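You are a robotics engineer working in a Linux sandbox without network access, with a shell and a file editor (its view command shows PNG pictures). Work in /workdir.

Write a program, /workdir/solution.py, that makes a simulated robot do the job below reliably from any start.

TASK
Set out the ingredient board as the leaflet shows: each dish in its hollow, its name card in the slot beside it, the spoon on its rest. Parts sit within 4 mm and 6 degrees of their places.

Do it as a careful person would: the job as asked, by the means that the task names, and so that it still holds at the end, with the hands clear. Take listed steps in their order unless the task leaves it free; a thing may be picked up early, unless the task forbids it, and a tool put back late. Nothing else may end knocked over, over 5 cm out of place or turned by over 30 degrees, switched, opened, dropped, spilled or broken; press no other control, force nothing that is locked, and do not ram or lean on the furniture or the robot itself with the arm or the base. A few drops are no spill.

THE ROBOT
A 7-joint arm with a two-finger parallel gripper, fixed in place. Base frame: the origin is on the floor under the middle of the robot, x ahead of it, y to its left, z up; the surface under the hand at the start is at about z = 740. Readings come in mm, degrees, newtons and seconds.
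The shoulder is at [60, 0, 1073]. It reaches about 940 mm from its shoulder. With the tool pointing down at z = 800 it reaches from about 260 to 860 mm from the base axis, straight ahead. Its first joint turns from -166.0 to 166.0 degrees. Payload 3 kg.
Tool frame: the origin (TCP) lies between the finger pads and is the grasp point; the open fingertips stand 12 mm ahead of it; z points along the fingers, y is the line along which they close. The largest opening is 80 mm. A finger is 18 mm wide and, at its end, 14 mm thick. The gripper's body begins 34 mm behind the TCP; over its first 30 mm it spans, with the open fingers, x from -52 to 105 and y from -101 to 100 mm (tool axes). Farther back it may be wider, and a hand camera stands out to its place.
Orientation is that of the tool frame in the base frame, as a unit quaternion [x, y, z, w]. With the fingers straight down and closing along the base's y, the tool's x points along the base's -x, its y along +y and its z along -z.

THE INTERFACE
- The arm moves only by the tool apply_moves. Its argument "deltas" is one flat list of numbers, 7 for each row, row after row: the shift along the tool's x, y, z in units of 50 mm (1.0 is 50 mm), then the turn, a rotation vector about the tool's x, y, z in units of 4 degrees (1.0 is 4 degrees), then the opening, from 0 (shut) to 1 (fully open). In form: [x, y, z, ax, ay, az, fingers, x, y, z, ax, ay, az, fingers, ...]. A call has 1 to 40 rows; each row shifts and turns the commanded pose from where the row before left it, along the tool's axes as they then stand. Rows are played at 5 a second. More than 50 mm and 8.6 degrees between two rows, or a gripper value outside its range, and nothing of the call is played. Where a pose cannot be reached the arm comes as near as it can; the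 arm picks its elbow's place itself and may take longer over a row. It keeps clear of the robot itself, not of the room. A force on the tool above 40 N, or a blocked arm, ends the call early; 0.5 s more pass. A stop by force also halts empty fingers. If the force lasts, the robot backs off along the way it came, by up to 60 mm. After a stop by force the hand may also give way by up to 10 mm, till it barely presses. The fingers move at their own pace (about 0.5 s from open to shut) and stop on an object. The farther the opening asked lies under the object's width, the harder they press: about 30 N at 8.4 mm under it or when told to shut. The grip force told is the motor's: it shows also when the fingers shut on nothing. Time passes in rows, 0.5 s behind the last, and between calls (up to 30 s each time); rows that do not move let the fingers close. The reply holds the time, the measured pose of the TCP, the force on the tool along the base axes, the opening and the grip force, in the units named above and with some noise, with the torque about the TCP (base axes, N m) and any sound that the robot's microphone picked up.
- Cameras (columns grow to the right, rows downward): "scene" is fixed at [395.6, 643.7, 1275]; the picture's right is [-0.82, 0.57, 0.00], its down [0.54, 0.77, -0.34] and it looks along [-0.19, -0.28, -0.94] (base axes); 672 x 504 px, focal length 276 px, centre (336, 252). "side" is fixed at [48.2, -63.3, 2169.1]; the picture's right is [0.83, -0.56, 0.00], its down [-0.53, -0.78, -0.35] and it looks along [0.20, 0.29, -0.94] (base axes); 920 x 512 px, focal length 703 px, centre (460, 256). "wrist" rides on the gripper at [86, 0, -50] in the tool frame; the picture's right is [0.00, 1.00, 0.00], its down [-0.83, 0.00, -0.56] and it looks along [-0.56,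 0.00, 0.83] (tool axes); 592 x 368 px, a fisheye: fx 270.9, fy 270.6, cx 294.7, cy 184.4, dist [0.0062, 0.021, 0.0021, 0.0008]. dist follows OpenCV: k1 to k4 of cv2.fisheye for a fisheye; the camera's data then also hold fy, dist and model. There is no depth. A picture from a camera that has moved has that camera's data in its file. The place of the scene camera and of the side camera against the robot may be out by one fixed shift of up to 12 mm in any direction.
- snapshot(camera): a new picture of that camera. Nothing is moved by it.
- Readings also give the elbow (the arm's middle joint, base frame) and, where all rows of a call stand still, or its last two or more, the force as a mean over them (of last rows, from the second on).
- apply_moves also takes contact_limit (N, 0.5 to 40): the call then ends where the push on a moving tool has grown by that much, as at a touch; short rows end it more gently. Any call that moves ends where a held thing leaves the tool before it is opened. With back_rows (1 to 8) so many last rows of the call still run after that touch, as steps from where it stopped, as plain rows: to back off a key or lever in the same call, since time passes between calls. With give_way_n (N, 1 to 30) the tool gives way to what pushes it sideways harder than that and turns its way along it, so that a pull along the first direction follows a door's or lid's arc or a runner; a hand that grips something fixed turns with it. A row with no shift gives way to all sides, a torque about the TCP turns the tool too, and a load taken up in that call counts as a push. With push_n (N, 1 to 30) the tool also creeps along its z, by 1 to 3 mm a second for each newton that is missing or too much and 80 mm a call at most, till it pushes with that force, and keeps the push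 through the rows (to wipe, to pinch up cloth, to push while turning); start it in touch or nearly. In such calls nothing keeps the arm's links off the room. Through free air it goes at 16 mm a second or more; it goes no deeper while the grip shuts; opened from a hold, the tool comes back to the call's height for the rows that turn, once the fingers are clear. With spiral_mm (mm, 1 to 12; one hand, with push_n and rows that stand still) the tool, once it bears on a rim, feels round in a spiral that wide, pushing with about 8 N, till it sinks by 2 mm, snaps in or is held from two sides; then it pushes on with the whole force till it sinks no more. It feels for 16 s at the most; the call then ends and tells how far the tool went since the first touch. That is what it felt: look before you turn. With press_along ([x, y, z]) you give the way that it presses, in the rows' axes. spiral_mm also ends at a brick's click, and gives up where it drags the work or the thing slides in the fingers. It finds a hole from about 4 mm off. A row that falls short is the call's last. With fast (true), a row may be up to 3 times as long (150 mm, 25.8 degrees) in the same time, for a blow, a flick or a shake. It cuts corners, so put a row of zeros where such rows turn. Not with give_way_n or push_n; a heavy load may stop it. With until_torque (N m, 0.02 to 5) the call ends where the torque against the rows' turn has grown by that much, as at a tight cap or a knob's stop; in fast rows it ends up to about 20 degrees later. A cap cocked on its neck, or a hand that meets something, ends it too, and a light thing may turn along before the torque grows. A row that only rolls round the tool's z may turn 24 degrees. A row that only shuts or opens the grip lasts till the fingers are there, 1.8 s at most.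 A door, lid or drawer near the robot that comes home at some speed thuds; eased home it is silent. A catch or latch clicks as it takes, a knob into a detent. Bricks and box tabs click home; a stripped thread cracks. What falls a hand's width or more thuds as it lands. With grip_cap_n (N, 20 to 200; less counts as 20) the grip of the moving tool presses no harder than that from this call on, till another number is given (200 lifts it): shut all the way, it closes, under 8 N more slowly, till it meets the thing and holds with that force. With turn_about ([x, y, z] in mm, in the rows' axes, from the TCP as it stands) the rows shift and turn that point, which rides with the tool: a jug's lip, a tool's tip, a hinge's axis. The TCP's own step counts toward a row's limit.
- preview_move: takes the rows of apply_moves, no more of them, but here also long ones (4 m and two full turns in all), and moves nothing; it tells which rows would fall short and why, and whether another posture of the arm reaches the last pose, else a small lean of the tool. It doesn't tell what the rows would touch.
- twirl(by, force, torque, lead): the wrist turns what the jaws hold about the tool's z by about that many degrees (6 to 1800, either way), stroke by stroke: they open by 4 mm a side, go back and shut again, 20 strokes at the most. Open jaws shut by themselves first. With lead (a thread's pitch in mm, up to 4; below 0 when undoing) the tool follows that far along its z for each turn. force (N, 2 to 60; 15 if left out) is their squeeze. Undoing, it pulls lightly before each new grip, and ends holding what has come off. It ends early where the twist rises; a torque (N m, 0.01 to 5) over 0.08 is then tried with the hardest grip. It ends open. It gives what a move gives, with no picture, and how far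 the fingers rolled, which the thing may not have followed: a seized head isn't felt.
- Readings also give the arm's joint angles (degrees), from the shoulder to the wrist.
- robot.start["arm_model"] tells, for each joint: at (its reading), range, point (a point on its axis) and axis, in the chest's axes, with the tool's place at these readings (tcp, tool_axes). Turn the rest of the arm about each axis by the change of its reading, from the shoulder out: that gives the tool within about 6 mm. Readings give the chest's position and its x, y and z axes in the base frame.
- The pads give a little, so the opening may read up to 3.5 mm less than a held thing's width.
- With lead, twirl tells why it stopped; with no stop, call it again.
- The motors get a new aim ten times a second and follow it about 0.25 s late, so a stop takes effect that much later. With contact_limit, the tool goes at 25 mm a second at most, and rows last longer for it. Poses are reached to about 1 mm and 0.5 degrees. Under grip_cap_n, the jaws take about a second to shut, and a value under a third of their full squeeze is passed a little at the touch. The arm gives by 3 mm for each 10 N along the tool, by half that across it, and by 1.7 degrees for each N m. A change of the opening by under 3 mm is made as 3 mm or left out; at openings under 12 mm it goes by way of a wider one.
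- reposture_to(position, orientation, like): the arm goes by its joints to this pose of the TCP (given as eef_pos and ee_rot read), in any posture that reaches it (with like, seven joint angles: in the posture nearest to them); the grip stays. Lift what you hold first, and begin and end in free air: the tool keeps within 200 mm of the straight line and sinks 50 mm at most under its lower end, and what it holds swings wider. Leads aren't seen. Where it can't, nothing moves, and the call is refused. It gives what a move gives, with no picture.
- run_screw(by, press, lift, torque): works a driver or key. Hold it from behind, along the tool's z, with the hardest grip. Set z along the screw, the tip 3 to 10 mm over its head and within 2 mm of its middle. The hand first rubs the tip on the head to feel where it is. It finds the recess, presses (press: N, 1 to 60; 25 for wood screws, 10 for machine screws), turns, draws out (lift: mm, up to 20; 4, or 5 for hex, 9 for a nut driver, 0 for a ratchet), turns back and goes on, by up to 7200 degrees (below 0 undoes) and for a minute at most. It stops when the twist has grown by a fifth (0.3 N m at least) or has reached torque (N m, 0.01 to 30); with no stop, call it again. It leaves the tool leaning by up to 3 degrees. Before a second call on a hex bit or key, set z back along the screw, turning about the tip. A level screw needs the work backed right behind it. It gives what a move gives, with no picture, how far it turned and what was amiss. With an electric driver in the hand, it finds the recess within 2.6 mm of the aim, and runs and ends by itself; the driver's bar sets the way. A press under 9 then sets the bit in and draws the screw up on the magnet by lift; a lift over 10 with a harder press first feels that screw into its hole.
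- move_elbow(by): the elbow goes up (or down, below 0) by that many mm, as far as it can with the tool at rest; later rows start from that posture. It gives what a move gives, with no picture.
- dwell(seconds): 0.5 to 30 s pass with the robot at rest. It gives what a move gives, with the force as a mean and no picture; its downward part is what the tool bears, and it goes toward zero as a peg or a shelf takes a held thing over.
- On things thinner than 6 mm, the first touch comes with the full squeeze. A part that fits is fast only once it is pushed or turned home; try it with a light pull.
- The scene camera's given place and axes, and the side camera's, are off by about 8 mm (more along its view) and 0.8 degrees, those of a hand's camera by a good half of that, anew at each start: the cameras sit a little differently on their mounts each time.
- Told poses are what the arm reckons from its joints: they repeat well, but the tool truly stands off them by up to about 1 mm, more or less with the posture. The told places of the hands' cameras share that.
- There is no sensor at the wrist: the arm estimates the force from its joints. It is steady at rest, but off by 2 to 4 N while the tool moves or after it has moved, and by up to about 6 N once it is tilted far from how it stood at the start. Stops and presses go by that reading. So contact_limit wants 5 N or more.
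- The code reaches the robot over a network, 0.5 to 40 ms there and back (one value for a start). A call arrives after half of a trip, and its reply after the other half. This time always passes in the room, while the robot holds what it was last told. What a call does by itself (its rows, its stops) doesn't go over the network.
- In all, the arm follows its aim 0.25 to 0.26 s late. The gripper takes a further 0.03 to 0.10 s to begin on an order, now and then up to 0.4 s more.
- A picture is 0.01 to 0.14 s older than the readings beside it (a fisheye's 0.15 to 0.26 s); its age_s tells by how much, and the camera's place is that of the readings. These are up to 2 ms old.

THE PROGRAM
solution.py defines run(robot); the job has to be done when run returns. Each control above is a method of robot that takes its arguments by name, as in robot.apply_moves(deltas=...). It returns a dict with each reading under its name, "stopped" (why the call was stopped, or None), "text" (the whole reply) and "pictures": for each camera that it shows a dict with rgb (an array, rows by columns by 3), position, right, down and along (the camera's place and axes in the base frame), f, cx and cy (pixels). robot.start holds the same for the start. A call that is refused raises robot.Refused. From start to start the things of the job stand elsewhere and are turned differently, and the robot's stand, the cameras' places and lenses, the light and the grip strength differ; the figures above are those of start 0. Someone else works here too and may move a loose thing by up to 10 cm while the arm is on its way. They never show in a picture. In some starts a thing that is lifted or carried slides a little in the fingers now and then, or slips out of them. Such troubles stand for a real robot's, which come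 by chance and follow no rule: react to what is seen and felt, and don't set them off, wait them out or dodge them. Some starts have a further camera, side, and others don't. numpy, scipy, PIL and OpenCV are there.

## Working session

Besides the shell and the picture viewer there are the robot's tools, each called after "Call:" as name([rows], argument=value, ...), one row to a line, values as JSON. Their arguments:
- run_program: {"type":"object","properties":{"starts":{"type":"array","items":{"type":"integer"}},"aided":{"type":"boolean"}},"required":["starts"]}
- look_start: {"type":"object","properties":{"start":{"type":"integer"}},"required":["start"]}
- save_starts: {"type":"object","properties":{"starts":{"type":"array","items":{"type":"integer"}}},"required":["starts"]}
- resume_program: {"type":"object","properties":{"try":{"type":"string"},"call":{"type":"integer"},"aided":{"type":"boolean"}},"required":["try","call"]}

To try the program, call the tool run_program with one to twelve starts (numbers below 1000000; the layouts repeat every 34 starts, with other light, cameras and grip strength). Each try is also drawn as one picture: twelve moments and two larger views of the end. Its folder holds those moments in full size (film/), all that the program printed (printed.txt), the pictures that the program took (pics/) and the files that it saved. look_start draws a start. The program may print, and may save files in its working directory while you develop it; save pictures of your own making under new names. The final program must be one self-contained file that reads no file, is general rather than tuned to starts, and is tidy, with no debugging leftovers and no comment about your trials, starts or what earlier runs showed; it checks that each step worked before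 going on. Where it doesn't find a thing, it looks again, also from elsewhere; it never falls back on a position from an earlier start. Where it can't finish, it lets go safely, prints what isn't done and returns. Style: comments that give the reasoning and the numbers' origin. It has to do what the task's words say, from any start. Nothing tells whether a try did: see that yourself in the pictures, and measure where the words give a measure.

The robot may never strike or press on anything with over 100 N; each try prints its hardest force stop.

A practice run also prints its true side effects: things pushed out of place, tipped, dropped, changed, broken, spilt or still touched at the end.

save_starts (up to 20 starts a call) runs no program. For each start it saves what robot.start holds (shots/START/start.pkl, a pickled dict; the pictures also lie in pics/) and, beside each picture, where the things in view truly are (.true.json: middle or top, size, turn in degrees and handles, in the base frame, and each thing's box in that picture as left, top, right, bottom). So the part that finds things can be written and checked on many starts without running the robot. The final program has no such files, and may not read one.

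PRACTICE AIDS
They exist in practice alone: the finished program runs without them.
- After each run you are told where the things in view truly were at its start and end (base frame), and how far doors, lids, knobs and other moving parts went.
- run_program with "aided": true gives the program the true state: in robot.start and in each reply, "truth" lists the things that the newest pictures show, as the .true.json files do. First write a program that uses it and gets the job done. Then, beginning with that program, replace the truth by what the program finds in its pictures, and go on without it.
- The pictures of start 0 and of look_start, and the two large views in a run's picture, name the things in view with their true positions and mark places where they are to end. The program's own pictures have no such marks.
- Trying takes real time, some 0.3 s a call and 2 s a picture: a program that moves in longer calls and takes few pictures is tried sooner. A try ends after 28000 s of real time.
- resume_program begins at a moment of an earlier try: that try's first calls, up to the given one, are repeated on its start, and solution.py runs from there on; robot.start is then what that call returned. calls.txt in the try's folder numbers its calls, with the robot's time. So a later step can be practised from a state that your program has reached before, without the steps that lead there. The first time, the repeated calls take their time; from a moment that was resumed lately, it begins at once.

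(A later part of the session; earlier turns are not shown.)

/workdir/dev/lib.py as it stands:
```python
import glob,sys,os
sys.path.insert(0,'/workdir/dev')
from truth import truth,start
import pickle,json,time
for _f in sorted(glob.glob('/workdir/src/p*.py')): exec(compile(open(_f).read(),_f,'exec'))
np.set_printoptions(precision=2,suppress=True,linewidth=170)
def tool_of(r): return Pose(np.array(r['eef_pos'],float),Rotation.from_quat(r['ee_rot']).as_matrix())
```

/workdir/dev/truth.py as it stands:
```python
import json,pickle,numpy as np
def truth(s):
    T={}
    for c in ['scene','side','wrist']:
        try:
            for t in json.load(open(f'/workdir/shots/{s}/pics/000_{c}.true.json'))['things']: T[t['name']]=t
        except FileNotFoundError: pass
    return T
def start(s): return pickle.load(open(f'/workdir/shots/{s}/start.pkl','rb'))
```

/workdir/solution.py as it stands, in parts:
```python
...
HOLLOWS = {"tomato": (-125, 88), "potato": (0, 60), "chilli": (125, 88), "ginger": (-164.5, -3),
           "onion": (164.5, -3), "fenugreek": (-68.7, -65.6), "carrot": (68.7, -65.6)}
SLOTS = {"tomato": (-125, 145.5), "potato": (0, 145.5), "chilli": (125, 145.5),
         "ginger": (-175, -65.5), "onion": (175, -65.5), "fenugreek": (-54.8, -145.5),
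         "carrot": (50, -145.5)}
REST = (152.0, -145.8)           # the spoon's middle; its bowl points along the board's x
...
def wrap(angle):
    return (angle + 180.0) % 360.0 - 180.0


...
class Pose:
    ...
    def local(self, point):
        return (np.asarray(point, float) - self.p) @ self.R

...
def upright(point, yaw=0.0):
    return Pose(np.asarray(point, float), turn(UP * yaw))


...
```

Call:
run_program(starts=[1020,1021,1023,1025,1026,1028,1030,1033,1034,1036,1038,1039])

```text
start 1020: the program ran to its end; ended at 629 s after 428 calls; force stops 0; side effects: none; picture: runs/030_start1020/film.png
truly, at the start (base frame, mm): ingredient board middle [355.0, 391.0, 756.0], turned -48.0 degrees; pointing spoon middle [105.0, 560.0, 754.0], turned 45.0 degrees; potato portion dish middle [134.0, 805.0, 771.0], turned -134.0 degrees; potato name card middle [534.0, 142.0, 765.0], turned -45.0 degrees; tomato portion dish middle [646.0, 132.0, 765.0], turned -29.0 degrees; tomato name card middle [664.0, 272.0, 765.0], turned -45.0 degrees; chilli portion dish middle [274.0, 735.0, 765.0], turned -102.0 degrees; chilli name card middle [599.0, 207.0, 765.0], turned -45.0 degrees; ginger portion dish middle [602.0, -14.0, 765.0], turned -147.0 degrees; ginger name card middle [501.0, 110.0, 765.0], turned -45.0 degrees; onion portion dish middle [185.0, 647.0, 765.0], turned -45.0 degrees; onion name card middle [696.0, 305.0, 765.0], turned -45.0 degrees; fenugreek portion dish middle [766.0, 193.0, 771.0], turned -45.0 degrees; fenugreek name card middle [631.0, 240.0, 765.0], turned -45.0 degrees; carrot portion dish middle [23.0, 688.0, 771.0], turned -25.0 degrees; carrot name card middle [566.0, 175.0, 765.0], turned -45.0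 degrees
truly, at the end (base frame, mm): ingredient board middle [355.0, 391.0, 756.0], turned -48.0 degrees; pointing spoon middle [349.0, 181.0, 768.0], turned -48.0 degrees; potato portion dish middle [399.0, 430.0, 775.0], turned -122.0 degrees; potato name card middle [463.0, 488.0, 769.0], turned -48.0 degrees; tomato portion dish middle [336.0, 542.0, 769.0], turned -30.0 degrees; tomato name card middle [379.0, 581.0, 769.0], turned -48.0 degrees; chilli portion dish middle [505.0, 356.0, 769.0], turned -103.0 degrees; chilli name card middle [547.0, 395.0, 769.0], turned -48.0 degrees; ginger portion dish middle [242.0, 510.0, 769.0], turned -145.0 degrees; ginger name card middle [189.0, 475.0, 769.0], turned -48.0 degrees; onion portion dish middle [465.0, 268.0, 769.0], turned -47.0 degrees; onion name card middle [424.0, 217.0, 769.0], turned -48.0 degrees; fenugreek portion dish middle [260.0, 396.0, 775.0], turned -44.0 degrees; fenugreek name card middle [211.0, 333.0, 769.0], turned -48.0 degrees; carrot portion dish middle [353.0, 295.0, 775.0], turned -28.0 degrees; carrot name card middle [281.0, 256.0, 769.0], turned -48.0 degrees
fenugreek dish: it is not where it was
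The board is set out.

start 1021: the program ran to its end; ended at 619 s after 426 calls; force stops 0; side effects: none; picture: runs/030_start1021/film.png
truly, at the start (base frame, mm): ingredient board middle [447.0, 421.0, 756.0], turned -46.0 degrees; pointing spoon middle [177.0, 581.0, 754.0], turned 45.0 degrees; potato portion dish middle [215.0, 804.0, 771.0], turned -45.0 degrees; potato name card middle [605.0, 151.0, 765.0], turned -46.0 degrees; tomato portion dish middle [731.0, 120.0, 765.0], turned -37.0 degrees; tomato name card middle [738.0, 278.0, 765.0], turned -46.0 degrees; chilli portion dish middle [334.0, 743.0, 765.0], turned -45.0 degrees; chilli name card middle [672.0, 215.0, 765.0], turned -46.0 degrees; ginger portion dish middle [638.0, 59.0, 765.0], turned 8.0 degrees; ginger name card middle [572.0, 119.0, 765.0], turned -46.0 degrees; onion portion dish middle [257.0, 669.0, 765.0], turned -45.0 degrees; onion name card middle [771.0, 310.0, 765.0], turned -46.0 degrees; fenugreek portion dish middle [838.0, 197.0, 771.0], turned -46.0 degrees; fenugreek name card middle [705.0, 247.0, 765.0], turned -46.0 degrees; carrot portion dish middle [67.0, 685.0, 771.0], turned -102.0 degrees; carrot name card middle [639.0, 183.0, 765.0], turned -46.0 degrees
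truly, at the end (base frame, mm): ingredient board middle [447.0, 421.0, 756.0], turned -46.0 degrees; pointing spoon middle [449.0, 210.0, 768.0], turned -46.0 degrees; potato portion dish middle [491.0, 464.0, 775.0], turned -47.0 degrees; potato name card middle [551.0, 522.0, 769.0], turned -46.0 degrees; tomato portion dish middle [421.0, 572.0, 769.0], turned -40.0 degrees; tomato name card middle [463.0, 612.0, 769.0], turned -46.0 degrees; chilli portion dish middle [598.0, 391.0, 769.0], turned -45.0 degrees; chilli name card middle [638.0, 432.0, 769.0], turned -46.0 degrees; ginger portion dish middle [330.0, 536.0, 769.0], turned 3.0 degrees; ginger name card middle [278.0, 499.0, 769.0], turned -46.0 degrees; onion portion dish middle [559.0, 300.0, 769.0], turned -46.0 degrees; onion name card middle [522.0, 249.0, 769.0], turned -46.0 degrees; fenugreek portion dish middle [351.0, 424.0, 775.0], turned -47.0 degrees; fenugreek name card middle [304.0, 359.0, 769.0], turned -46.0 degrees; carrot portion dish middle [448.0, 325.0, 775.0], turned -111.0 degrees; carrot name card middle [376.0, 283.0, 769.0], turned -46.0 degrees
ginger dish: it is not where it was
The board is set out.

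start 1023: the program ran to its end; ended at 635 s after 445 calls; force stops 0; side effects: none; picture: runs/030_start1023/film.png
truly, at the start (base frame, mm): ingredient board middle [477.0, 353.0, 756.0], turned -45.0 degrees; pointing spoon middle [217.0, 517.0, 754.0], turned 45.0 degrees; potato portion dish middle [254.0, 740.0, 771.0], turned -45.0 degrees; potato name card middle [645.0, 115.0, 765.0], turned -45.0 degrees; tomato portion dish middle [787.0, 76.0, 765.0], turned -45.0 degrees; tomato name card middle [775.0, 245.0, 765.0], turned -45.0 degrees; chilli portion dish middle [384.0, 663.0, 765.0], turned -29.0 degrees; chilli name card middle [710.0, 180.0, 765.0], turned -45.0 degrees; ginger portion dish middle [717.0, -34.0, 765.0], turned -121.0 degrees; ginger name card middle [613.0, 82.0, 765.0], turned -45.0 degrees; onion portion dish middle [296.0, 605.0, 765.0], turned -45.0 degrees; onion name card middle [807.0, 278.0, 765.0], turned -45.0 degrees; fenugreek portion dish middle [877.0, 166.0, 771.0], turned -45.0 degrees; fenugreek name card middle [743.0, 213.0, 765.0], turned -45.0 degrees; carrot portion dish middle [128.0, 612.0, 771.0], turned -45.0 degrees; carrot name card middle [678.0, 147.0, 765.0], turned -45.0 degrees
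truly, at the end (base frame, mm): ingredient board middle [477.0, 353.0, 756.0], turned -45.0 degrees; pointing spoon middle [480.0, 141.0, 768.0], turned -45.0 degrees; potato portion dish middle [520.0, 396.0, 775.0], turned -44.0 degrees; potato name card middle [578.0, 456.0, 769.0], turned -45.0 degrees; tomato portion dish middle [449.0, 502.0, 769.0], turned -48.0 degrees; tomato name card middle [490.0, 543.0, 769.0], turned -45.0 degrees; chilli portion dish middle [628.0, 325.0, 769.0], turned 11.0 degrees; chilli name card middle [668.0, 367.0, 769.0], turned -44.0 degrees; ginger portion dish middle [356.0, 466.0, 769.0], turned -120.0 degrees; ginger name card middle [307.0, 429.0, 769.0], turned -45.0 degrees; onion portion dish middle [593.0, 234.0, 769.0], turned -51.0 degrees; onion name card middle [555.0, 182.0, 769.0], turned -45.0 degrees; fenugreek portion dish middle [382.0, 356.0, 775.0], turned -44.0 degrees; fenugreek name card middle [335.0, 287.0, 769.0], turned -45.0 degrees; carrot portion dish middle [480.0, 259.0, 775.0], turned -40.0 degrees; carrot name card middle [410.0, 214.0, 769.0], turned -45.0 degrees
onion dish: it is not where it was
The board is set out.

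start 1025: the program ran to its end; ended at 585 s after 408 calls; force stops 0; side effects: none; picture: runs/030_start1025/film.png
truly, at the start (base frame, mm): ingredient board middle [441.0, 401.0, 756.0], turned -48.0 degrees; pointing spoon middle [170.0, 564.0, 754.0], turned 43.0 degrees; potato portion dish middle [217.0, 786.0, 771.0], turned -47.0 degrees; potato name card middle [605.0, 142.0, 765.0], turned -45.0 degrees; tomato portion dish middle [746.0, 103.0, 765.0], turned -45.0 degrees; tomato name card middle [735.0, 272.0, 765.0], turned -45.0 degrees; chilli portion dish middle [337.0, 733.0, 765.0], turned 38.0 degrees; chilli name card middle [670.0, 207.0, 765.0], turned -45.0 degrees; ginger portion dish middle [651.0, 13.0, 765.0], turned -132.0 degrees; ginger name card middle [572.0, 110.0, 765.0], turned -45.0 degrees; onion portion dish middle [253.0, 649.0, 765.0], turned -47.0 degrees; onion name card middle [767.0, 305.0, 765.0], turned -45.0 degrees; fenugreek portion dish middle [837.0, 193.0, 771.0], turned -45.0 degrees; fenugreek name card middle [702.0, 240.0, 765.0], turned -45.0 degrees; carrot portion dish middle [85.0, 663.0, 771.0], turned -47.0 degrees; carrot name card middle [637.0, 175.0, 765.0], turned -45.0 degrees
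truly, at the end (base frame, mm): ingredient board middle [441.0, 401.0, 756.0], turned -48.0 degrees; pointing spoon middle [433.0, 190.0, 768.0], turned -48.0 degrees; potato portion dish middle [485.0, 439.0, 775.0], turned -35.0 degrees; potato name card middle [549.0, 498.0, 769.0], turned -48.0 degrees; tomato portion dish middle [422.0, 553.0, 769.0], turned -45.0 degrees; tomato name card middle [466.0, 590.0, 769.0], turned -48.0 degrees; chilli portion dish middle [590.0, 365.0, 769.0], turned 57.0 degrees; chilli name card middle [632.0, 404.0, 769.0], turned -48.0 degrees; ginger portion dish middle [330.0, 521.0, 769.0], turned -134.0 degrees; ginger name card middle [276.0, 487.0, 769.0], turned -48.0 degrees; onion portion dish middle [548.0, 276.0, 769.0], turned -47.0 degrees; onion name card middle [509.0, 227.0, 769.0], turned -48.0 degrees; fenugreek portion dish middle [347.0, 408.0, 775.0], turned -47.0 degrees; fenugreek name card middle [296.0, 344.0, 769.0], turned -48.0 degrees; carrot portion dish middle [437.0, 304.0, 775.0], turned -28.0 degrees; carrot name card middle [366.0, 266.0, 769.0], turned -48.0 degrees
The board is set out.

start 1026: the program ran to its end; ended at 622 s after 436 calls; force stops 0; side effects: none; picture: runs/030_start1026/film.png
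truly, at the start (base frame, mm): ingredient board middle [604.0, 15.0, 756.0], turned -89.0 degrees; pointing spoon middle [531.0, 322.0, 754.0], turned 3.0 degrees; potato portion dish middle [677.0, 484.0, 771.0], turned 176.0 degrees; potato name card middle [528.0, -277.0, 765.0], turned -90.0 degrees; tomato portion dish middle [600.0, -405.0, 765.0], turned -90.0 degrees; tomato name card middle [712.0, -277.0, 765.0], turned -90.0 degrees; chilli portion dish middle [755.0, 336.0, 765.0], turned -87.0 degrees; chilli name card middle [620.0, -277.0, 765.0], turned -90.0 degrees; ginger portion dish middle [477.0, -378.0, 765.0], turned 123.0 degrees; ginger name card middle [482.0, -277.0, 765.0], turned -90.0 degrees; onion portion dish middle [648.0, 333.0, 765.0], turned -87.0 degrees; onion name card middle [758.0, -277.0, 765.0], turned -90.0 degrees; fenugreek portion dish middle [728.0, -405.0, 771.0], turned -90.0 degrees; fenugreek name card middle [666.0, -277.0, 765.0], turned -90.0 degrees; carrot portion dish middle [488.0, 432.0, 771.0], turned -19.0 degrees; carrot name card middle [574.0, -277.0, 765.0], turned -90.0 degrees
truly, at the end (base frame, mm): ingredient board middle [604.0, 15.0, 756.0], turned -89.0 degrees; pointing spoon middle [461.0, -140.0, 768.0], turned -89.0 degrees; potato portion dish middle [665.0, 17.0, 775.0], turned -173.0 degrees; potato name card middle [749.0, 18.0, 769.0], turned -89.0 degrees; tomato portion dish middle [689.0, 142.0, 769.0], turned -91.0 degrees; tomato name card middle [747.0, 143.0, 769.0], turned -89.0 degrees; chilli portion dish middle [694.0, -109.0, 769.0], turned -108.0 degrees; chilli name card middle [752.0, -107.0, 769.0], turned -89.0 degrees; ginger portion dish middle [599.0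, 179.0, 769.0], turned 122.0 degrees; ginger name card middle [535.0, 189.0, 769.0], turned -89.0 degrees; onion portion dish middle [605.0, -149.0, 769.0], turned -89.0 degrees; onion name card middle [541.0, -161.0, 769.0], turned -89.0 degrees; fenugreek portion dish middle [536.0, 82.0, 775.0], turned -93.0 degrees; fenugreek name card middle [458.0, 68.0, 769.0], turned -89.0 degrees; carrot portion dish middle [539.0, -56.0, 775.0], turned -1.0 degrees; carrot name card middle [459.0, -37.0, 769.0], turned -89.0 degrees
The board is set out.

start 1028: the program ran to its end; ended at 664 s after 451 calls; force stops 0; side effects: none; picture: runs/030_start1028/film.png
truly, at the start (base frame, mm): ingredient board middle [504.0, 319.0, 756.0], turned 132.0 degrees; pointing spoon middle [198.0, 451.0, 754.0], turned 42.0 degrees; potato portion dish middle [248.0, 672.0, 771.0], turned -48.0 degrees; potato name card middle [640.0, 36.0, 765.0], turned -45.0 degrees; tomato portion dish middle [752.0, 16.0, 765.0], turned 118.0 degrees; tomato name card middle [770.0, 166.0, 765.0], turned -45.0 degrees; chilli portion dish middle [381.0, 618.0, 765.0], turned 160.0 degrees; chilli name card middle [705.0, 101.0, 765.0], turned -45.0 degrees; ginger portion dish middle [678.0, -86.0, 765.0], turned 80.0 degrees; ginger name card middle [607.0, 4.0, 765.0], turned -45.0 degrees; onion portion dish middle [282.0, 534.0, 765.0], turned -48.0 degrees; onion name card middle [803.0, 199.0, 765.0], turned -45.0 degrees; fenugreek portion dish middle [872.0, 87.0, 771.0], turned -45.0 degrees; fenugreek name card middle [738.0, 134.0, 765.0], turned -45.0 degrees; carrot portion dish middle [115.0, 551.0, 771.0], turned -48.0 degrees; carrot name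 card middle [672.0, 69.0, 765.0], turned -45.0 degrees
truly, at the end (base frame, mm): ingredient board middle [504.0, 319.0, 756.0], turned 132.0 degrees; pointing spoon middle [510.0, 530.0, 768.0], turned 132.0 degrees; potato portion dish middle [459.0, 278.0, 775.0], turned -48.0 degrees; potato name card middle [395.0, 222.0, 769.0], turned 132.0 degrees; tomato portion dish middle [523.0, 168.0, 769.0], turned 119.0 degrees; tomato name card middle [480.0, 128.0, 769.0], turned 132.0 degrees; chilli portion dish middle [356.0, 353.0, 769.0], turned 161.0 degrees; chilli name card middle [313.0, 314.0, 769.0], turned 132.0 degrees; ginger portion dish middle [616.0, 199.0, 769.0], turned 83.0 degrees; ginger name card middle [670.0, 233.0, 769.0], turned 132.0 degrees; onion portion dish middle [396.0, 443.0, 769.0], turned -47.0 degrees; onion name card middle [435.0, 492.0, 769.0], turned 132.0 degrees; fenugreek portion dish middle [600.0, 311.0, 775.0], turned -52.0 degrees; fenugreek name card middle [649.0, 376.0, 769.0], turned 132.0 degrees; carrot portion dish middle [506.0, 414.0, 775.0], turned -48.0 degrees; carrot name card middle [579.0, 453.0, 769.0], turned 132.0 degrees
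fenugreek dish: a move was stopped: stopped in row 8: the held thing left the tool; the commanded pose is now the measured one
The board is set out.

start 1030: the program ran to its end; ended at 576 s after 408 calls; force stops 0; side effects: none; picture: runs/030_start1030/film.png
truly, at the start (base frame, mm): ingredient board middle [374.0, 330.0, 756.0], turned -42.0 degrees; pointing spoon middle [104.0, 501.0, 754.0], turned 42.0 degrees; potato portion dish middle [153.0, 722.0, 771.0], turned -48.0 degrees; potato name card middle [534.0, 71.0, 765.0], turned -45.0 degrees; tomato portion dish middle [675.0, 32.0, 765.0], turned -45.0 degrees; tomato name card middle [664.0, 202.0, 765.0], turned -45.0 degrees; chilli portion dish middle [268.0, 655.0, 765.0], turned -48.0 degrees; chilli name card middle [599.0, 136.0, 765.0], turned -45.0 degrees; ginger portion dish middle [599.0, -45.0, 765.0], turned -45.0 degrees; ginger name card middle [501.0, 39.0, 765.0], turned -45.0 degrees; onion portion dish middle [188.0, 584.0, 765.0], turned -48.0 degrees; onion name card middle [697.0, 234.0, 765.0], turned -45.0 degrees; fenugreek portion dish middle [766.0, 122.0, 771.0], turned -45.0 degrees; fenugreek name card middle [631.0, 169.0, 765.0], turned -45.0 degrees; carrot portion dish middle [20.0, 600.0, 771.0], turned -48.0 degrees; carrot name card middle [566.0, 104.0, 765.0], turned -45.0 degrees
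truly, at the end (base frame, mm): ingredient board middle [374.0, 330.0, 756.0], turned -42.0 degrees; pointing spoon middle [387.0, 120.0, 768.0], turned -43.0 degrees; potato portion dish middle [413.0, 373.0, 775.0], turned -47.0 degrees; potato name card middle [472.0, 437.0, 769.0], turned -43.0 degrees; tomato portion dish middle [340.0, 478.0, 769.0], turned -45.0 degrees; tomato name card middle [380.0, 520.0, 769.0], turned -43.0 degrees; chilli portion dish middle [526.0, 309.0, 769.0], turned -47.0 degrees; chilli name card middle [565.0, 352.0, 769.0], turned -42.0 degrees; ginger portion dish middle [251.0, 437.0, 769.0], turned -47.0 degrees; ginger name card middle [201.0, 398.0, 769.0], turned -42.0 degrees; onion portion dish middle [493.0, 216.0, 769.0], turned -49.0 degrees; onion name card middle [459.0, 163.0, 769.0], turned -42.0 degrees; fenugreek portion dish middle [278.0, 326.0, 775.0], turned -27.0 degrees; fenugreek name card middle [235.0, 259.0, 769.0], turned -42.0 degrees; carrot portion dish middle [381.0, 235.0, 775.0], turned -48.0 degrees; carrot name card middle [313.0, 188.0, 769.0], turned -42.0 degrees
The board is set out.

start 1033: the program ran to its end; ended at 658 s after 450 calls; force stops 0; side effects: none; picture: runs/030_start1033/film.png
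truly, at the start (base frame, mm): ingredient board middle [370.0, 395.0, 756.0], turned -46.0 degrees; pointing spoon middle [85.0, 563.0, 754.0], turned 44.0 degrees; potato portion dish middle [122.0, 793.0, 771.0], turned 121.0 degrees; potato name card middle [534.0, 142.0, 765.0], turned -45.0 degrees; tomato portion dish middle [675.0, 103.0, 765.0], turned -45.0 degrees; tomato name card middle [664.0, 272.0, 765.0], turned -45.0 degrees; chilli portion dish middle [244.0, 722.0, 765.0], turned -46.0 degrees; chilli name card middle [599.0, 207.0, 765.0], turned -45.0 degrees; ginger portion dish middle [576.0, 68.0, 765.0], turned -142.0 degrees; ginger name card middle [501.0, 110.0, 765.0], turned -45.0 degrees; onion portion dish middle [166.0, 649.0, 765.0], turned -46.0 degrees; onion name card middle [697.0, 305.0, 765.0], turned -45.0 degrees; fenugreek portion dish middle [766.0, 193.0, 771.0], turned -45.0 degrees; fenugreek name card middle [631.0, 240.0, 765.0], turned -45.0 degrees; carrot portion dish middle [-24.0, 645.0, 771.0], turned -93.0 degrees; carrot name card middle [566.0, 175.0, 765.0], turned -45.0 degrees
truly, at the end (base frame, mm): ingredient board middle [370.0, 395.0, 756.0], turned -46.0 degrees; pointing spoon middle [369.0, 184.0, 768.0], turned -46.0 degrees; potato portion dish middle [412.0, 435.0, 775.0], turned 120.0 degrees; potato name card middle [475.0, 496.0, 769.0], turned -46.0 degrees; tomato portion dish middle [345.0, 546.0, 769.0], turned -46.0 degrees; tomato name card middle [388.0, 585.0, 769.0], turned -46.0 degrees; chilli portion dish middle [520.0, 365.0, 769.0], turned -47.0 degrees; chilli name card middle [561.0, 406.0, 769.0], turned -46.0 degrees; ginger portion dish middle [251.0, 510.0, 769.0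], turned -142.0 degrees; ginger name card middle [201.0, 474.0, 769.0], turned -46.0 degrees; onion portion dish middle [482.0, 273.0, 769.0], turned -45.0 degrees; onion name card middle [445.0, 223.0, 769.0], turned -46.0 degrees; fenugreek portion dish middle [273.0, 399.0, 775.0], turned -43.0 degrees; fenugreek name card middle [228.0, 332.0, 769.0], turned -46.0 degrees; carrot portion dish middle [369.0, 300.0, 775.0], turned -91.0 degrees; carrot name card middle [300.0, 256.0, 769.0], turned -46.0 degrees
chilli dish: it is not where it was
The board is set out.

start 1034: the program ran to its end; ended at 593 s after 413 calls; force stops 0; side effects: none; picture: runs/030_start1034/film.png
truly, at the start (base frame, mm): ingredient board middle [504.0, 382.0, 756.0], turned -45.0 degrees; pointing spoon middle [201.0, 517.0, 754.0], turned 42.0 degrees; potato portion dish middle [230.0, 762.0, 771.0], turned 166.0 degrees; potato name card middle [640.0, 107.0, 765.0], turned -45.0 degrees; tomato portion dish middle [781.0, 67.0, 765.0], turned -45.0 degrees; tomato name card middle [770.0, 237.0, 765.0], turned -45.0 degrees; chilli portion dish middle [390.0, 675.0, 765.0], turned -104.0 degrees; chilli name card middle [705.0, 172.0, 765.0], turned -45.0 degrees; ginger portion dish middle [706.0, 0.0, 765.0], turned 53.0 degrees; ginger name card middle [607.0, 74.0, 765.0], turned -45.0 degrees; onion portion dish middle [285.0, 600.0, 765.0], turned -48.0 degrees; onion name card middle [803.0, 269.0, 765.0], turned -45.0 degrees; fenugreek portion dish middle [872.0, 158.0, 771.0], turned -45.0 degrees; fenugreek name card middle [738.0, 204.0, 765.0], turned -45.0 degrees; carrot portion dish middle [117.0, 616.0, 771.0], turned -48.0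 degrees; carrot name card middle [672.0, 139.0, 765.0], turned -45.0 degrees
truly, at the end (base frame, mm): ingredient board middle [504.0, 382.0, 756.0], turned -45.0 degrees; pointing spoon middle [508.0, 171.0, 768.0], turned -45.0 degrees; potato portion dish middle [546.0, 424.0, 775.0], turned 177.0 degrees; potato name card middle [606.0, 484.0, 769.0], turned -45.0 degrees; tomato portion dish middle [476.0, 532.0, 769.0], turned -45.0 degrees; tomato name card middle [518.0, 572.0, 769.0], turned -45.0 degrees; chilli portion dish middle [654.0, 355.0, 769.0], turned -84.0 degrees; chilli name card middle [695.0, 395.0, 769.0], turned -45.0 degrees; ginger portion dish middle [386.0, 495.0, 769.0], turned 51.0 degrees; ginger name card middle [334.0, 457.0, 769.0], turned -45.0 degrees; onion portion dish middle [619.0, 264.0, 769.0], turned -48.0 degrees; onion name card middle [582.0, 211.0, 769.0], turned -45.0 degrees; fenugreek portion dish middle [408.0, 382.0, 775.0], turned -47.0 degrees; fenugreek name card middle [363.0, 316.0, 769.0], turned -45.0 degrees; carrot portion dish middle [505.0, 285.0, 775.0], turned -49.0 degrees; carrot name card middle [437.0, 242.0, 769.0], turned -45.0 degrees
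The board is set out.

start 1036: the program ran to its end; ended at 577 s after 407 calls; force stops 0; side effects: none; picture: runs/030_start1036/film.png
truly, at the start (base frame, mm): ingredient board middle [373.0, 464.0, 756.0], turned -44.0 degrees; pointing spoon middle [102.0, 612.0, 754.0], turned 46.0 degrees; potato portion dish middle [141.0, 852.0, 771.0], turned 144.0 degrees; potato name card middle [534.0, 213.0, 765.0], turned -45.0 degrees; tomato portion dish middle [662.0, 192.0, 765.0], turned 122.0 degrees; tomato name card middle [664.0, 343.0, 765.0], turned -45.0 degrees; chilli portion dish middle [255.0, 777.0, 765.0], turned -44.0 degrees; chilli name card middle [599.0, 278.0, 765.0], turned -45.0 degrees; ginger portion dish middle [564.0, 115.0, 765.0], turned 21.0 degrees; ginger name card middle [501.0, 180.0, 765.0], turned -45.0 degrees; onion portion dish middle [179.0, 701.0, 765.0], turned -44.0 degrees; onion name card middle [697.0, 375.0, 765.0], turned -45.0 degrees; fenugreek portion dish middle [766.0, 264.0, 771.0], turned -45.0 degrees; fenugreek name card middle [631.0, 310.0, 765.0], turned -45.0 degrees; carrot portion dish middle [11.0, 706.0, 771.0], turned -44.0 degrees; carrot name card middle [566.0, 245.0, 765.0], turned -45.0 degrees
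truly, at the end (base frame, mm): ingredient board middle [373.0, 464.0, 756.0], turned -44.0 degrees; pointing spoon middle [383.0, 254.0, 768.0], turned -44.0 degrees; potato portion dish middle [414.0, 507.0, 775.0], turned 147.0 degrees; potato name card middle [474.0, 569.0, 769.0], turned -44.0 degrees; tomato portion dish middle [343.0, 615.0, 769.0], turned 120.0 degrees; tomato name card middle [383.0, 656.0, 769.0], turned -44.0 degrees; chilli portion dish middle [524.0, 440.0, 769.0], turned -44.0 degrees; chilli name card middle [563.0, 483.0, 769.0], turned -44.0 degrees; ginger portion dish middle [253.0, 576.0, 769.0], turned 20.0 degrees; ginger name card middle [201.0, 538.0, 769.0], turned -44.0 degrees; onion portion dish middle [490.0, 348.0, 769.0], turned -45.0 degrees; onion name card middle [454.0, 296.0, 769.0], turned -44.0 degrees; fenugreek portion dish middle [278.0, 465.0, 775.0], turned -45.0 degrees; fenugreek name card middle [233.0, 398.0, 769.0], turned -44.0 degrees; carrot portion dish middle [377.0, 369.0, 775.0], turned -43.0 degrees; carrot name card middle [308.0, 325.0, 769.0], turned -44.0 degrees
The board is set out.

start 1038: the program ran to its end; ended at 626 s after 433 calls; force stops 0; side effects: none; picture: runs/030_start1038/film.png
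truly, at the start (base frame, mm): ingredient board middle [449.0, 407.0, 756.0], turned -45.0 degrees; pointing spoon middle [161.0, 569.0, 754.0], turned 43.0 degrees; potato portion dish middle [209.0, 790.0, 771.0], turned -47.0 degrees; potato name card middle [610.0, 163.0, 765.0], turned -45.0 degrees; tomato portion dish middle [767.0, 85.0, 765.0], turned -73.0 degrees; tomato name card middle [740.0, 293.0, 765.0], turned -45.0 degrees; chilli portion dish middle [353.0, 718.0, 765.0], turned 122.0 degrees; chilli name card middle [675.0, 228.0, 765.0], turned -45.0 degrees; ginger portion dish middle [649.0, 48.0, 765.0], turned 148.0 degrees; ginger name card middle [577.0, 130.0, 765.0], turned -45.0 degrees; onion portion dish middle [245.0, 653.0, 765.0], turned -47.0 degrees; onion name card middle [772.0, 326.0, 765.0], turned -45.0 degrees; fenugreek portion dish middle [841.0, 214.0, 771.0], turned -45.0 degrees; fenugreek name card middle [707.0, 261.0, 765.0], turned -45.0 degrees; carrot portion dish middle [46.0, 639.0, 771.0], turned 154.0 degrees; carrot name card middle [642.0, 196.0, 765.0], turned -45.0 degrees
truly, at the end (base frame, mm): ingredient board middle [449.0, 407.0, 756.0], turned -45.0 degrees; pointing spoon middle [452.0, 197.0, 768.0], turned -45.0 degrees; potato portion dish middle [490.0, 448.0, 775.0], turned -56.0 degrees; potato name card middle [551.0, 509.0, 769.0], turned -45.0 degrees; tomato portion dish middle [422.0, 557.0, 769.0], turned -72.0 degrees; tomato name card middle [464.0, 597.0, 769.0], turned -45.0 degrees; chilli portion dish middle [600.0, 379.0, 769.0], turned 152.0 degrees; chilli name card middle [640.0, 420.0, 769.0], turned -45.0 degrees; ginger portion dish middle [331.0, 521.0, 769.0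], turned 136.0 degrees; ginger name card middle [280.0, 483.0, 769.0], turned -45.0 degrees; onion portion dish middle [564.0, 288.0, 769.0], turned -47.0 degrees; onion name card middle [527.0, 235.0, 769.0], turned -45.0 degrees; fenugreek portion dish middle [354.0, 409.0, 775.0], turned -46.0 degrees; fenugreek name card middle [308.0, 342.0, 769.0], turned -45.0 degrees; carrot portion dish middle [451.0, 312.0, 775.0], turned 153.0 degrees; carrot name card middle [382.0, 268.0, 769.0], turned -45.0 degrees
ginger dish: it is not where it was
The board is set out.

start 1039: the program ran to its end; ended at 607 s after 426 calls; force stops 0; side effects: none; picture: runs/030_start1039/film.png
truly, at the start (base frame, mm): ingredient board middle [413.0, 441.0, 756.0], turned -46.0 degrees; pointing spoon middle [133.0, 596.0, 754.0], turned 49.0 degrees; potato portion dish middle [152.0, 844.0, 771.0], turned 145.0 degrees; potato name card middle [569.0, 177.0, 765.0], turned -45.0 degrees; tomato portion dish middle [711.0, 138.0, 765.0], turned -45.0 degrees; tomato name card middle [699.0, 308.0, 765.0], turned -45.0 degrees; chilli portion dish middle [309.0, 779.0, 765.0], turned -138.0 degrees; chilli name card middle [634.0, 243.0, 765.0], turned -45.0 degrees; ginger portion dish middle [634.0, 62.0, 765.0], turned -45.0 degrees; ginger name card middle [537.0, 145.0, 765.0], turned -45.0 degrees; onion portion dish middle [206.0, 689.0, 765.0], turned -41.0 degrees; onion name card middle [732.0, 340.0, 765.0], turned -45.0 degrees; fenugreek portion dish middle [801.0, 228.0, 771.0], turned -45.0 degrees; fenugreek name card middle [667.0, 275.0, 765.0], turned -45.0 degrees; carrot portion dish middle [15.0, 691.0, 771.0], turned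 -116.0 degrees; carrot name card middle [602.0, 210.0, 765.0], turned -45.0 degrees
truly, at the end (base frame, mm): ingredient board middle [413.0, 441.0, 756.0], turned -46.0 degrees; pointing spoon middle [411.0, 230.0, 768.0], turned -46.0 degrees; potato portion dish middle [456.0, 481.0, 775.0], turned 144.0 degrees; potato name card middle [519.0, 541.0, 769.0], turned -46.0 degrees; tomato portion dish middle [391.0, 591.0, 769.0], turned -48.0 degrees; tomato name card middle [433.0, 632.0, 769.0], turned -47.0 degrees; chilli portion dish middle [564.0, 410.0, 769.0], turned -119.0 degrees; chilli name card middle [605.0, 449.0, 769.0], turned -47.0 degrees; ginger portion dish middle [299.0, 557.0, 769.0], turned -47.0 degrees; ginger name card middle [245.0, 522.0, 769.0], turned -46.0 degrees; onion portion dish middle [524.0, 319.0, 769.0], turned -40.0 degrees; onion name card middle [486.0, 269.0, 769.0], turned -46.0 degrees; fenugreek portion dish middle [318.0, 445.0, 775.0], turned -35.0 degrees; fenugreek name card middle [270.0, 380.0, 769.0], turned -46.0 degrees; carrot portion dish middle [413.0, 345.0, 775.0], turned -116.0 degrees; carrot name card middle [341.0, 304.0, 769.0], turned -47.0 degrees
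tomato dish: it is not where it was
The board is set out.
```

```bash
cd /workdir && cmp solution.py runs/030_start1020/solution.py && echo same; cd dev && cat > ends030.txt <<'EOF'
1020 355 391 -48 | 349 181 768 -48 | 399 430 775 463 488 769 -48 | 336 542 769 379 581 769 -48 | 505 356 769 547 395 769 -48 | 242 510 769 189 475 769 -48 | 465 268 769 424 217 769 -48 | 260 396 775 211 333 769 -48 | 353 295 775 281 256 769 -48
1021 447 421 -46 | 449 210 768 -46 | 491 464 775 551 522 769 -46 | 421 572 769 463 612 769 -46 | 598 391 769 638 432 769 -46 | 330 536 769 278 499 769 -46 | 559 300 769 522 249 769 -46 | 351 424 775 304 359 769 -46 | 448 325 775 376 283 769 -46
1023 477 353 -45 | 480 141 768 -45 | 520 396 775 578 456 769 -45 | 449 502 769 490 543 769 -45 | 628 325 769 668 367 769 -44 | 356 466 769 307 429 769 -45 | 593 234 769 555 182 769 -45 | 382 356 775 335 287 769 -45 | 480 259 775 410 214 769 -45
1025 441 401 -48 | 433 190 768 -48 | 485 439 775 549 498 769 -48 | 422 553 769 466 590 769 -48 | 590 365 769 632 404 769 -48 | 330 521 769 276 487 769 -48 | 548 276 769 509 227 769 -48 | 347 408 775 296 344 769 -48 | 437 304 775 366 266 769 -48
1026 604 15 -89 | 461 -140 768 -89 | 665 17 775 749 18 769 -89 | 689 142 769 747 143 769 -89 | 694 -109 769 752 -107 769 -89 | 599 179 769 535 189 769 -89 | 605 -149 769 541 -161 769 -89 | 536 82 775 458 68 769 -89 | 539 -56 775 459 -37 769 -89
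1028 504 319 132 | 510 530 768 132 | 459 278 775 395 222 769 132 | 523 168 769 480 128 769 132 | 356 353 769 313 314 769 132 | 616 199 769 670 233 769 132 | 396 443 769 435 492 769 132 | 600 311 775 649 376 769 132 | 506 414 775 579 453 769 132
1030 374 330 -42 | 387 120 768 -43 | 413 373 775 472 437 769 -43 | 340 478 769 380 520 769 -43 | 526 309 769 565 352 769 -42 | 251 437 769 201 398 769 -42 | 493 216 769 459 163 769 -42 | 278 326 775 235 259 769 -42 | 381 235 775 313 188 769 -42
1033 370 395 -46 | 369 184 768 -46 | 412 435 775 475 496 769 -46 | 345 546 769 388 585 769 -46 | 520 365 769 561 406 769 -46 | 251 510 769 201 474 769 -46 | 482 273 769 445 223 769 -46 | 273 399 775 228 332 769 -46 | 369 300 775 300 256 769 -46
1034 504 382 -45 | 508 171 768 -45 | 546 424 775 606 484 769 -45 | 476 532 769 518 572 769 -45 | 654 355 769 695 395 769 -45 | 386 495 769 334 457 769 -45 | 619 264 769 582 211 769 -45 | 408 382 775 363 316 769 -45 | 505 285 775 437 242 769 -45
1036 373 464 -44 | 383 254 768 -44 | 414 507 775 474 569 769 -44 | 343 615 769 383 656 769 -44 | 524 440 769 563 483 769 -44 | 253 576 769 201 538 769 -44 | 490 348 769 454 296 769 -44 | 278 465 775 233 398 769 -44 | 377 369 775 308 325 769 -44
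1038 449 407 -45 | 452 197 768 -45 | 490 448 775 551 509 769 -45 | 422 557 769 464 597 769 -45 | 600 379 769 640 420 769 -45 | 331 521 769 280 483 769 -45 | 564 288 769 527 235 769 -45 | 354 409 775 308 342 769 -45 | 451 312 775 382 268 769 -45
1039 413 441 -46 | 411 230 768 -46 | 456 481 775 519 541 769 -46 | 391 591 769 433 632 769 -47 | 564 410 769 605 449 769 -47 | 299 557 769 245 522 769 -46 | 524 319 769 486 269 769 -46 | 318 445 775 270 380 769 -46 | 413 345 775 341 304 769 -47
EOF
cat > e49.py <<'EOF'
from lib import *
ORDER=['potato','tomato','chilli','ginger','onion','fenugreek','carrot']
for line in open(sys.argv[1]):
    g=[np.array(p.split(),float) for p in line.split('|')]
    n,bx,by,yaw=g[0]
    items=[('spoon',REST,g[1][:3],g[1][3])]
    for k,v in zip(ORDER,g[2:]): items+=[(k+' dish',HOLLOWS[k],v[:3],None),(k+' card',SLOTS[k],v[3:6],v[6])]
    def errs(x):
        B=upright([bx+x[0],by+x[1],0],yaw+x[2]); return np.array([B.local(p)[:2]-q for _,q,p,_ in items])
    # the told board is rounded to 1 mm and 1 degree: settle it within that rounding by the cards
    x=least_squares(lambda x:errs(x)[2::2].ravel(),np.zeros(3),bounds=(-.5,.5)).x
    d=np.linalg.norm(errs(x),axis=1); raw=np.linalg.norm(errs(np.zeros(3)),axis=1)
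    print(int(n),'board',x.round(1),f'worst {items[d.argmax()][0]} {d.max():.1f} mm (rounded board: {raw.max():.1f}); spoon {d[0]:.1f}; cards {d[2::2].max():.1f}; turn',max(abs(wrap(a-yaw)) for *_,a in items if a is not None),'z',sorted({int(p[2]) for _,_,p,_ in items}))
EOF
python e49.py ends030.txt
```

```text
same
1020 board [ 0.2 -0.5  0.2] worst onion dish 2.0 mm (rounded board: 2.5); spoon 1.1; cards 1.1; turn 0.0 z [768, 769, 775]
1021 board [-0.5 -0.5  0.2] worst potato dish 2.2 mm (rounded board: 2.5); spoon 1.0; cards 1.3; turn 0.0 z [768, 769, 775]
1023 board [-0.4 -0.5  0.3] worst spoon 2.2 mm (rounded board: 2.8); spoon 2.2; cards 1.0; turn 1.0 z [768, 769, 775]
1025 board [-0.1 -0.5 -0.1] worst carrot dish 1.8 mm (rounded board: 2.4); spoon 0.8; cards 0.9; turn 0.0 z [768, 769, 775]
1026 board [-0.2  0.4  0. ] worst carrot dish 1.6 mm (rounded board: 1.4); spoon 1.0; cards 0.7; turn 0.0 z [768, 769, 775]
1028 board [ 0.1 -0.2  0.1] worst fenugreek dish 1.4 mm (rounded board: 1.5); spoon 0.9; cards 1.3; turn 0.0 z [768, 769, 775]
1030 board [ 0.1 -0.5 -0.4] worst fenugreek dish 1.8 mm (rounded board: 2.8); spoon 1.2; cards 1.2; turn 1.0 z [768, 769, 775]
1033 board [ 0.1 -0.5  0.2] worst ginger dish 2.4 mm (rounded board: 2.9); spoon 2.4; cards 1.4; turn 0.0 z [768, 769, 775]
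1034 board [ 0.  -0.5  0.2] worst carrot dish 2.2 mm (rounded board: 2.4); spoon 1.1; cards 1.7; turn 0.0 z [768, 769, 775]
1036 board [-0.2  0.5  0.2] worst spoon 1.4 mm (rounded board: 2.0); spoon 1.4; cards 0.8; turn 0.0 z [768, 769, 775]
1038 board [ 0.3 -0.5  0. ] worst spoon 2.0 mm (rounded board: 2.0); spoon 2.0; cards 1.5; turn 0.0 z [768, 769, 775]
1039 board [ 0.1 -0.5 -0.5] worst ginger dish 1.5 mm (rounded board: 3.2); spoon 1.0; cards 1.0; turn 1.0 z [768, 769, 775]
```

View /workdir/runs/030_start1028/film.png

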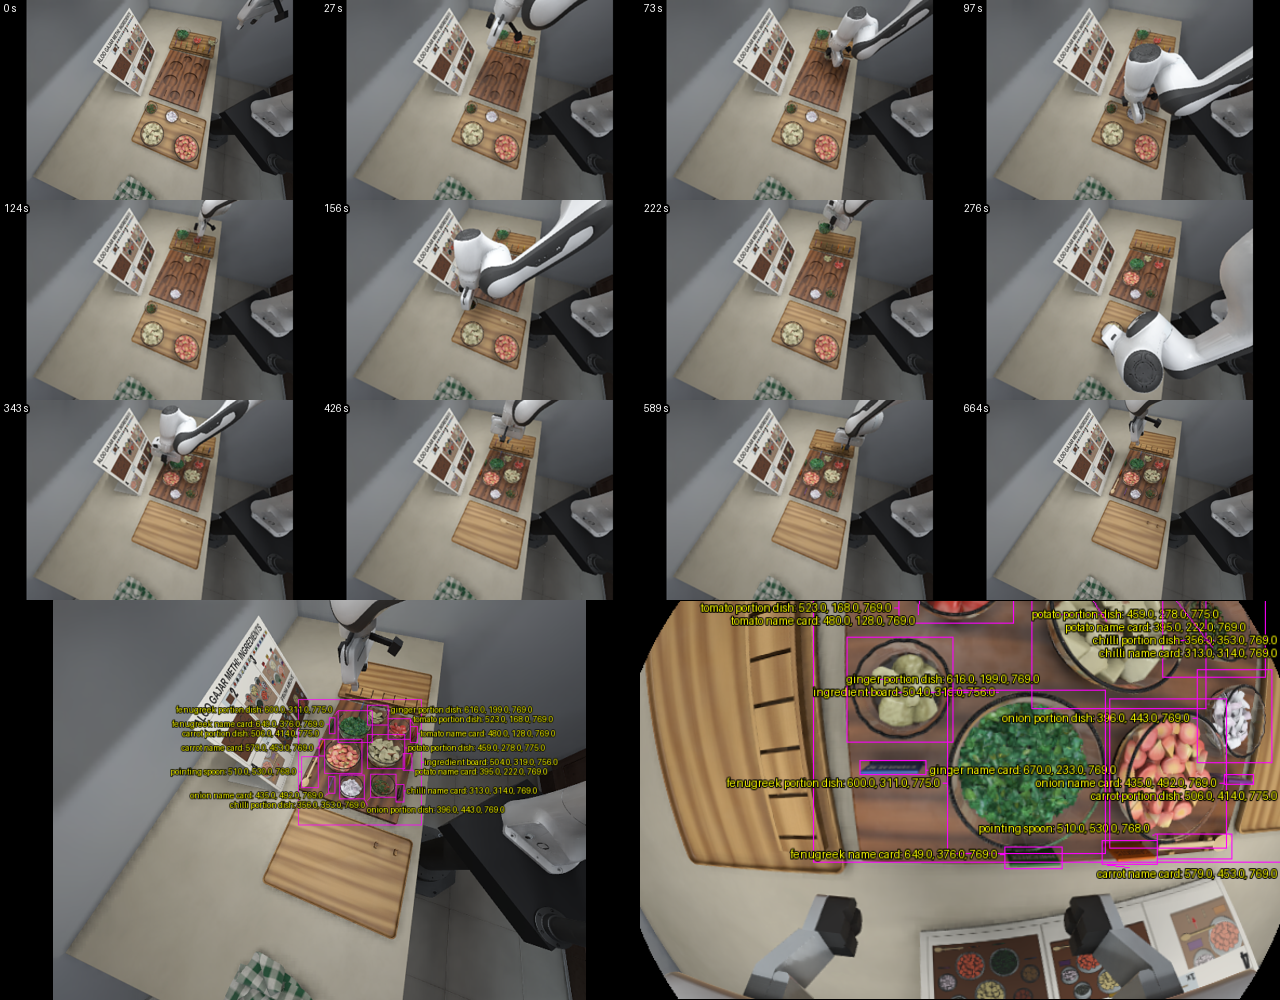

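```bash
cd /workdir && head -12 runs/030_start1020/calls.txt | cut -c1-220; python - <<'EOF'
import cv2,glob,numpy as np,os
rows=[]
for s,idx in ((1020,(0,5,6,7)),(1021,(0,3,4,5)),(1023,(0,3,4,5)),(1033,(0,1,2,3)),(1038,(0,3,4,5)),(1039,(0,1,2,3))):
    f=sorted(glob.glob(f'runs/030_start{s}/film/*.png')); ims=[]
    for i in idx:
        im=cv2.imread(f[i]); im=cv2.resize(im,(448,336),interpolation=cv2.INTER_AREA)
        cv2.putText(im,f'{s} {os.path.basename(f[i])[3:-4]}',(4,18),0,0.6,(0,255,255),2); ims.append(im)
    rows.append(np.hstack(ims))
cv2.imwrite('v/s.png',np.vstack(rows))
EOF
```

```text
1 3.7 s apply_moves
2 4.8 s dwell
3 4.8 s snapshot
4 7.2 s apply_moves
5 8.2 s dwell
6 8.2 s snapshot
7 10.0 s apply_moves
8 11.0 s dwell
9 11.1 s snapshot
10 14.0 s apply_moves
11 15.0 s dwell
12 15.1 s snapshot
```

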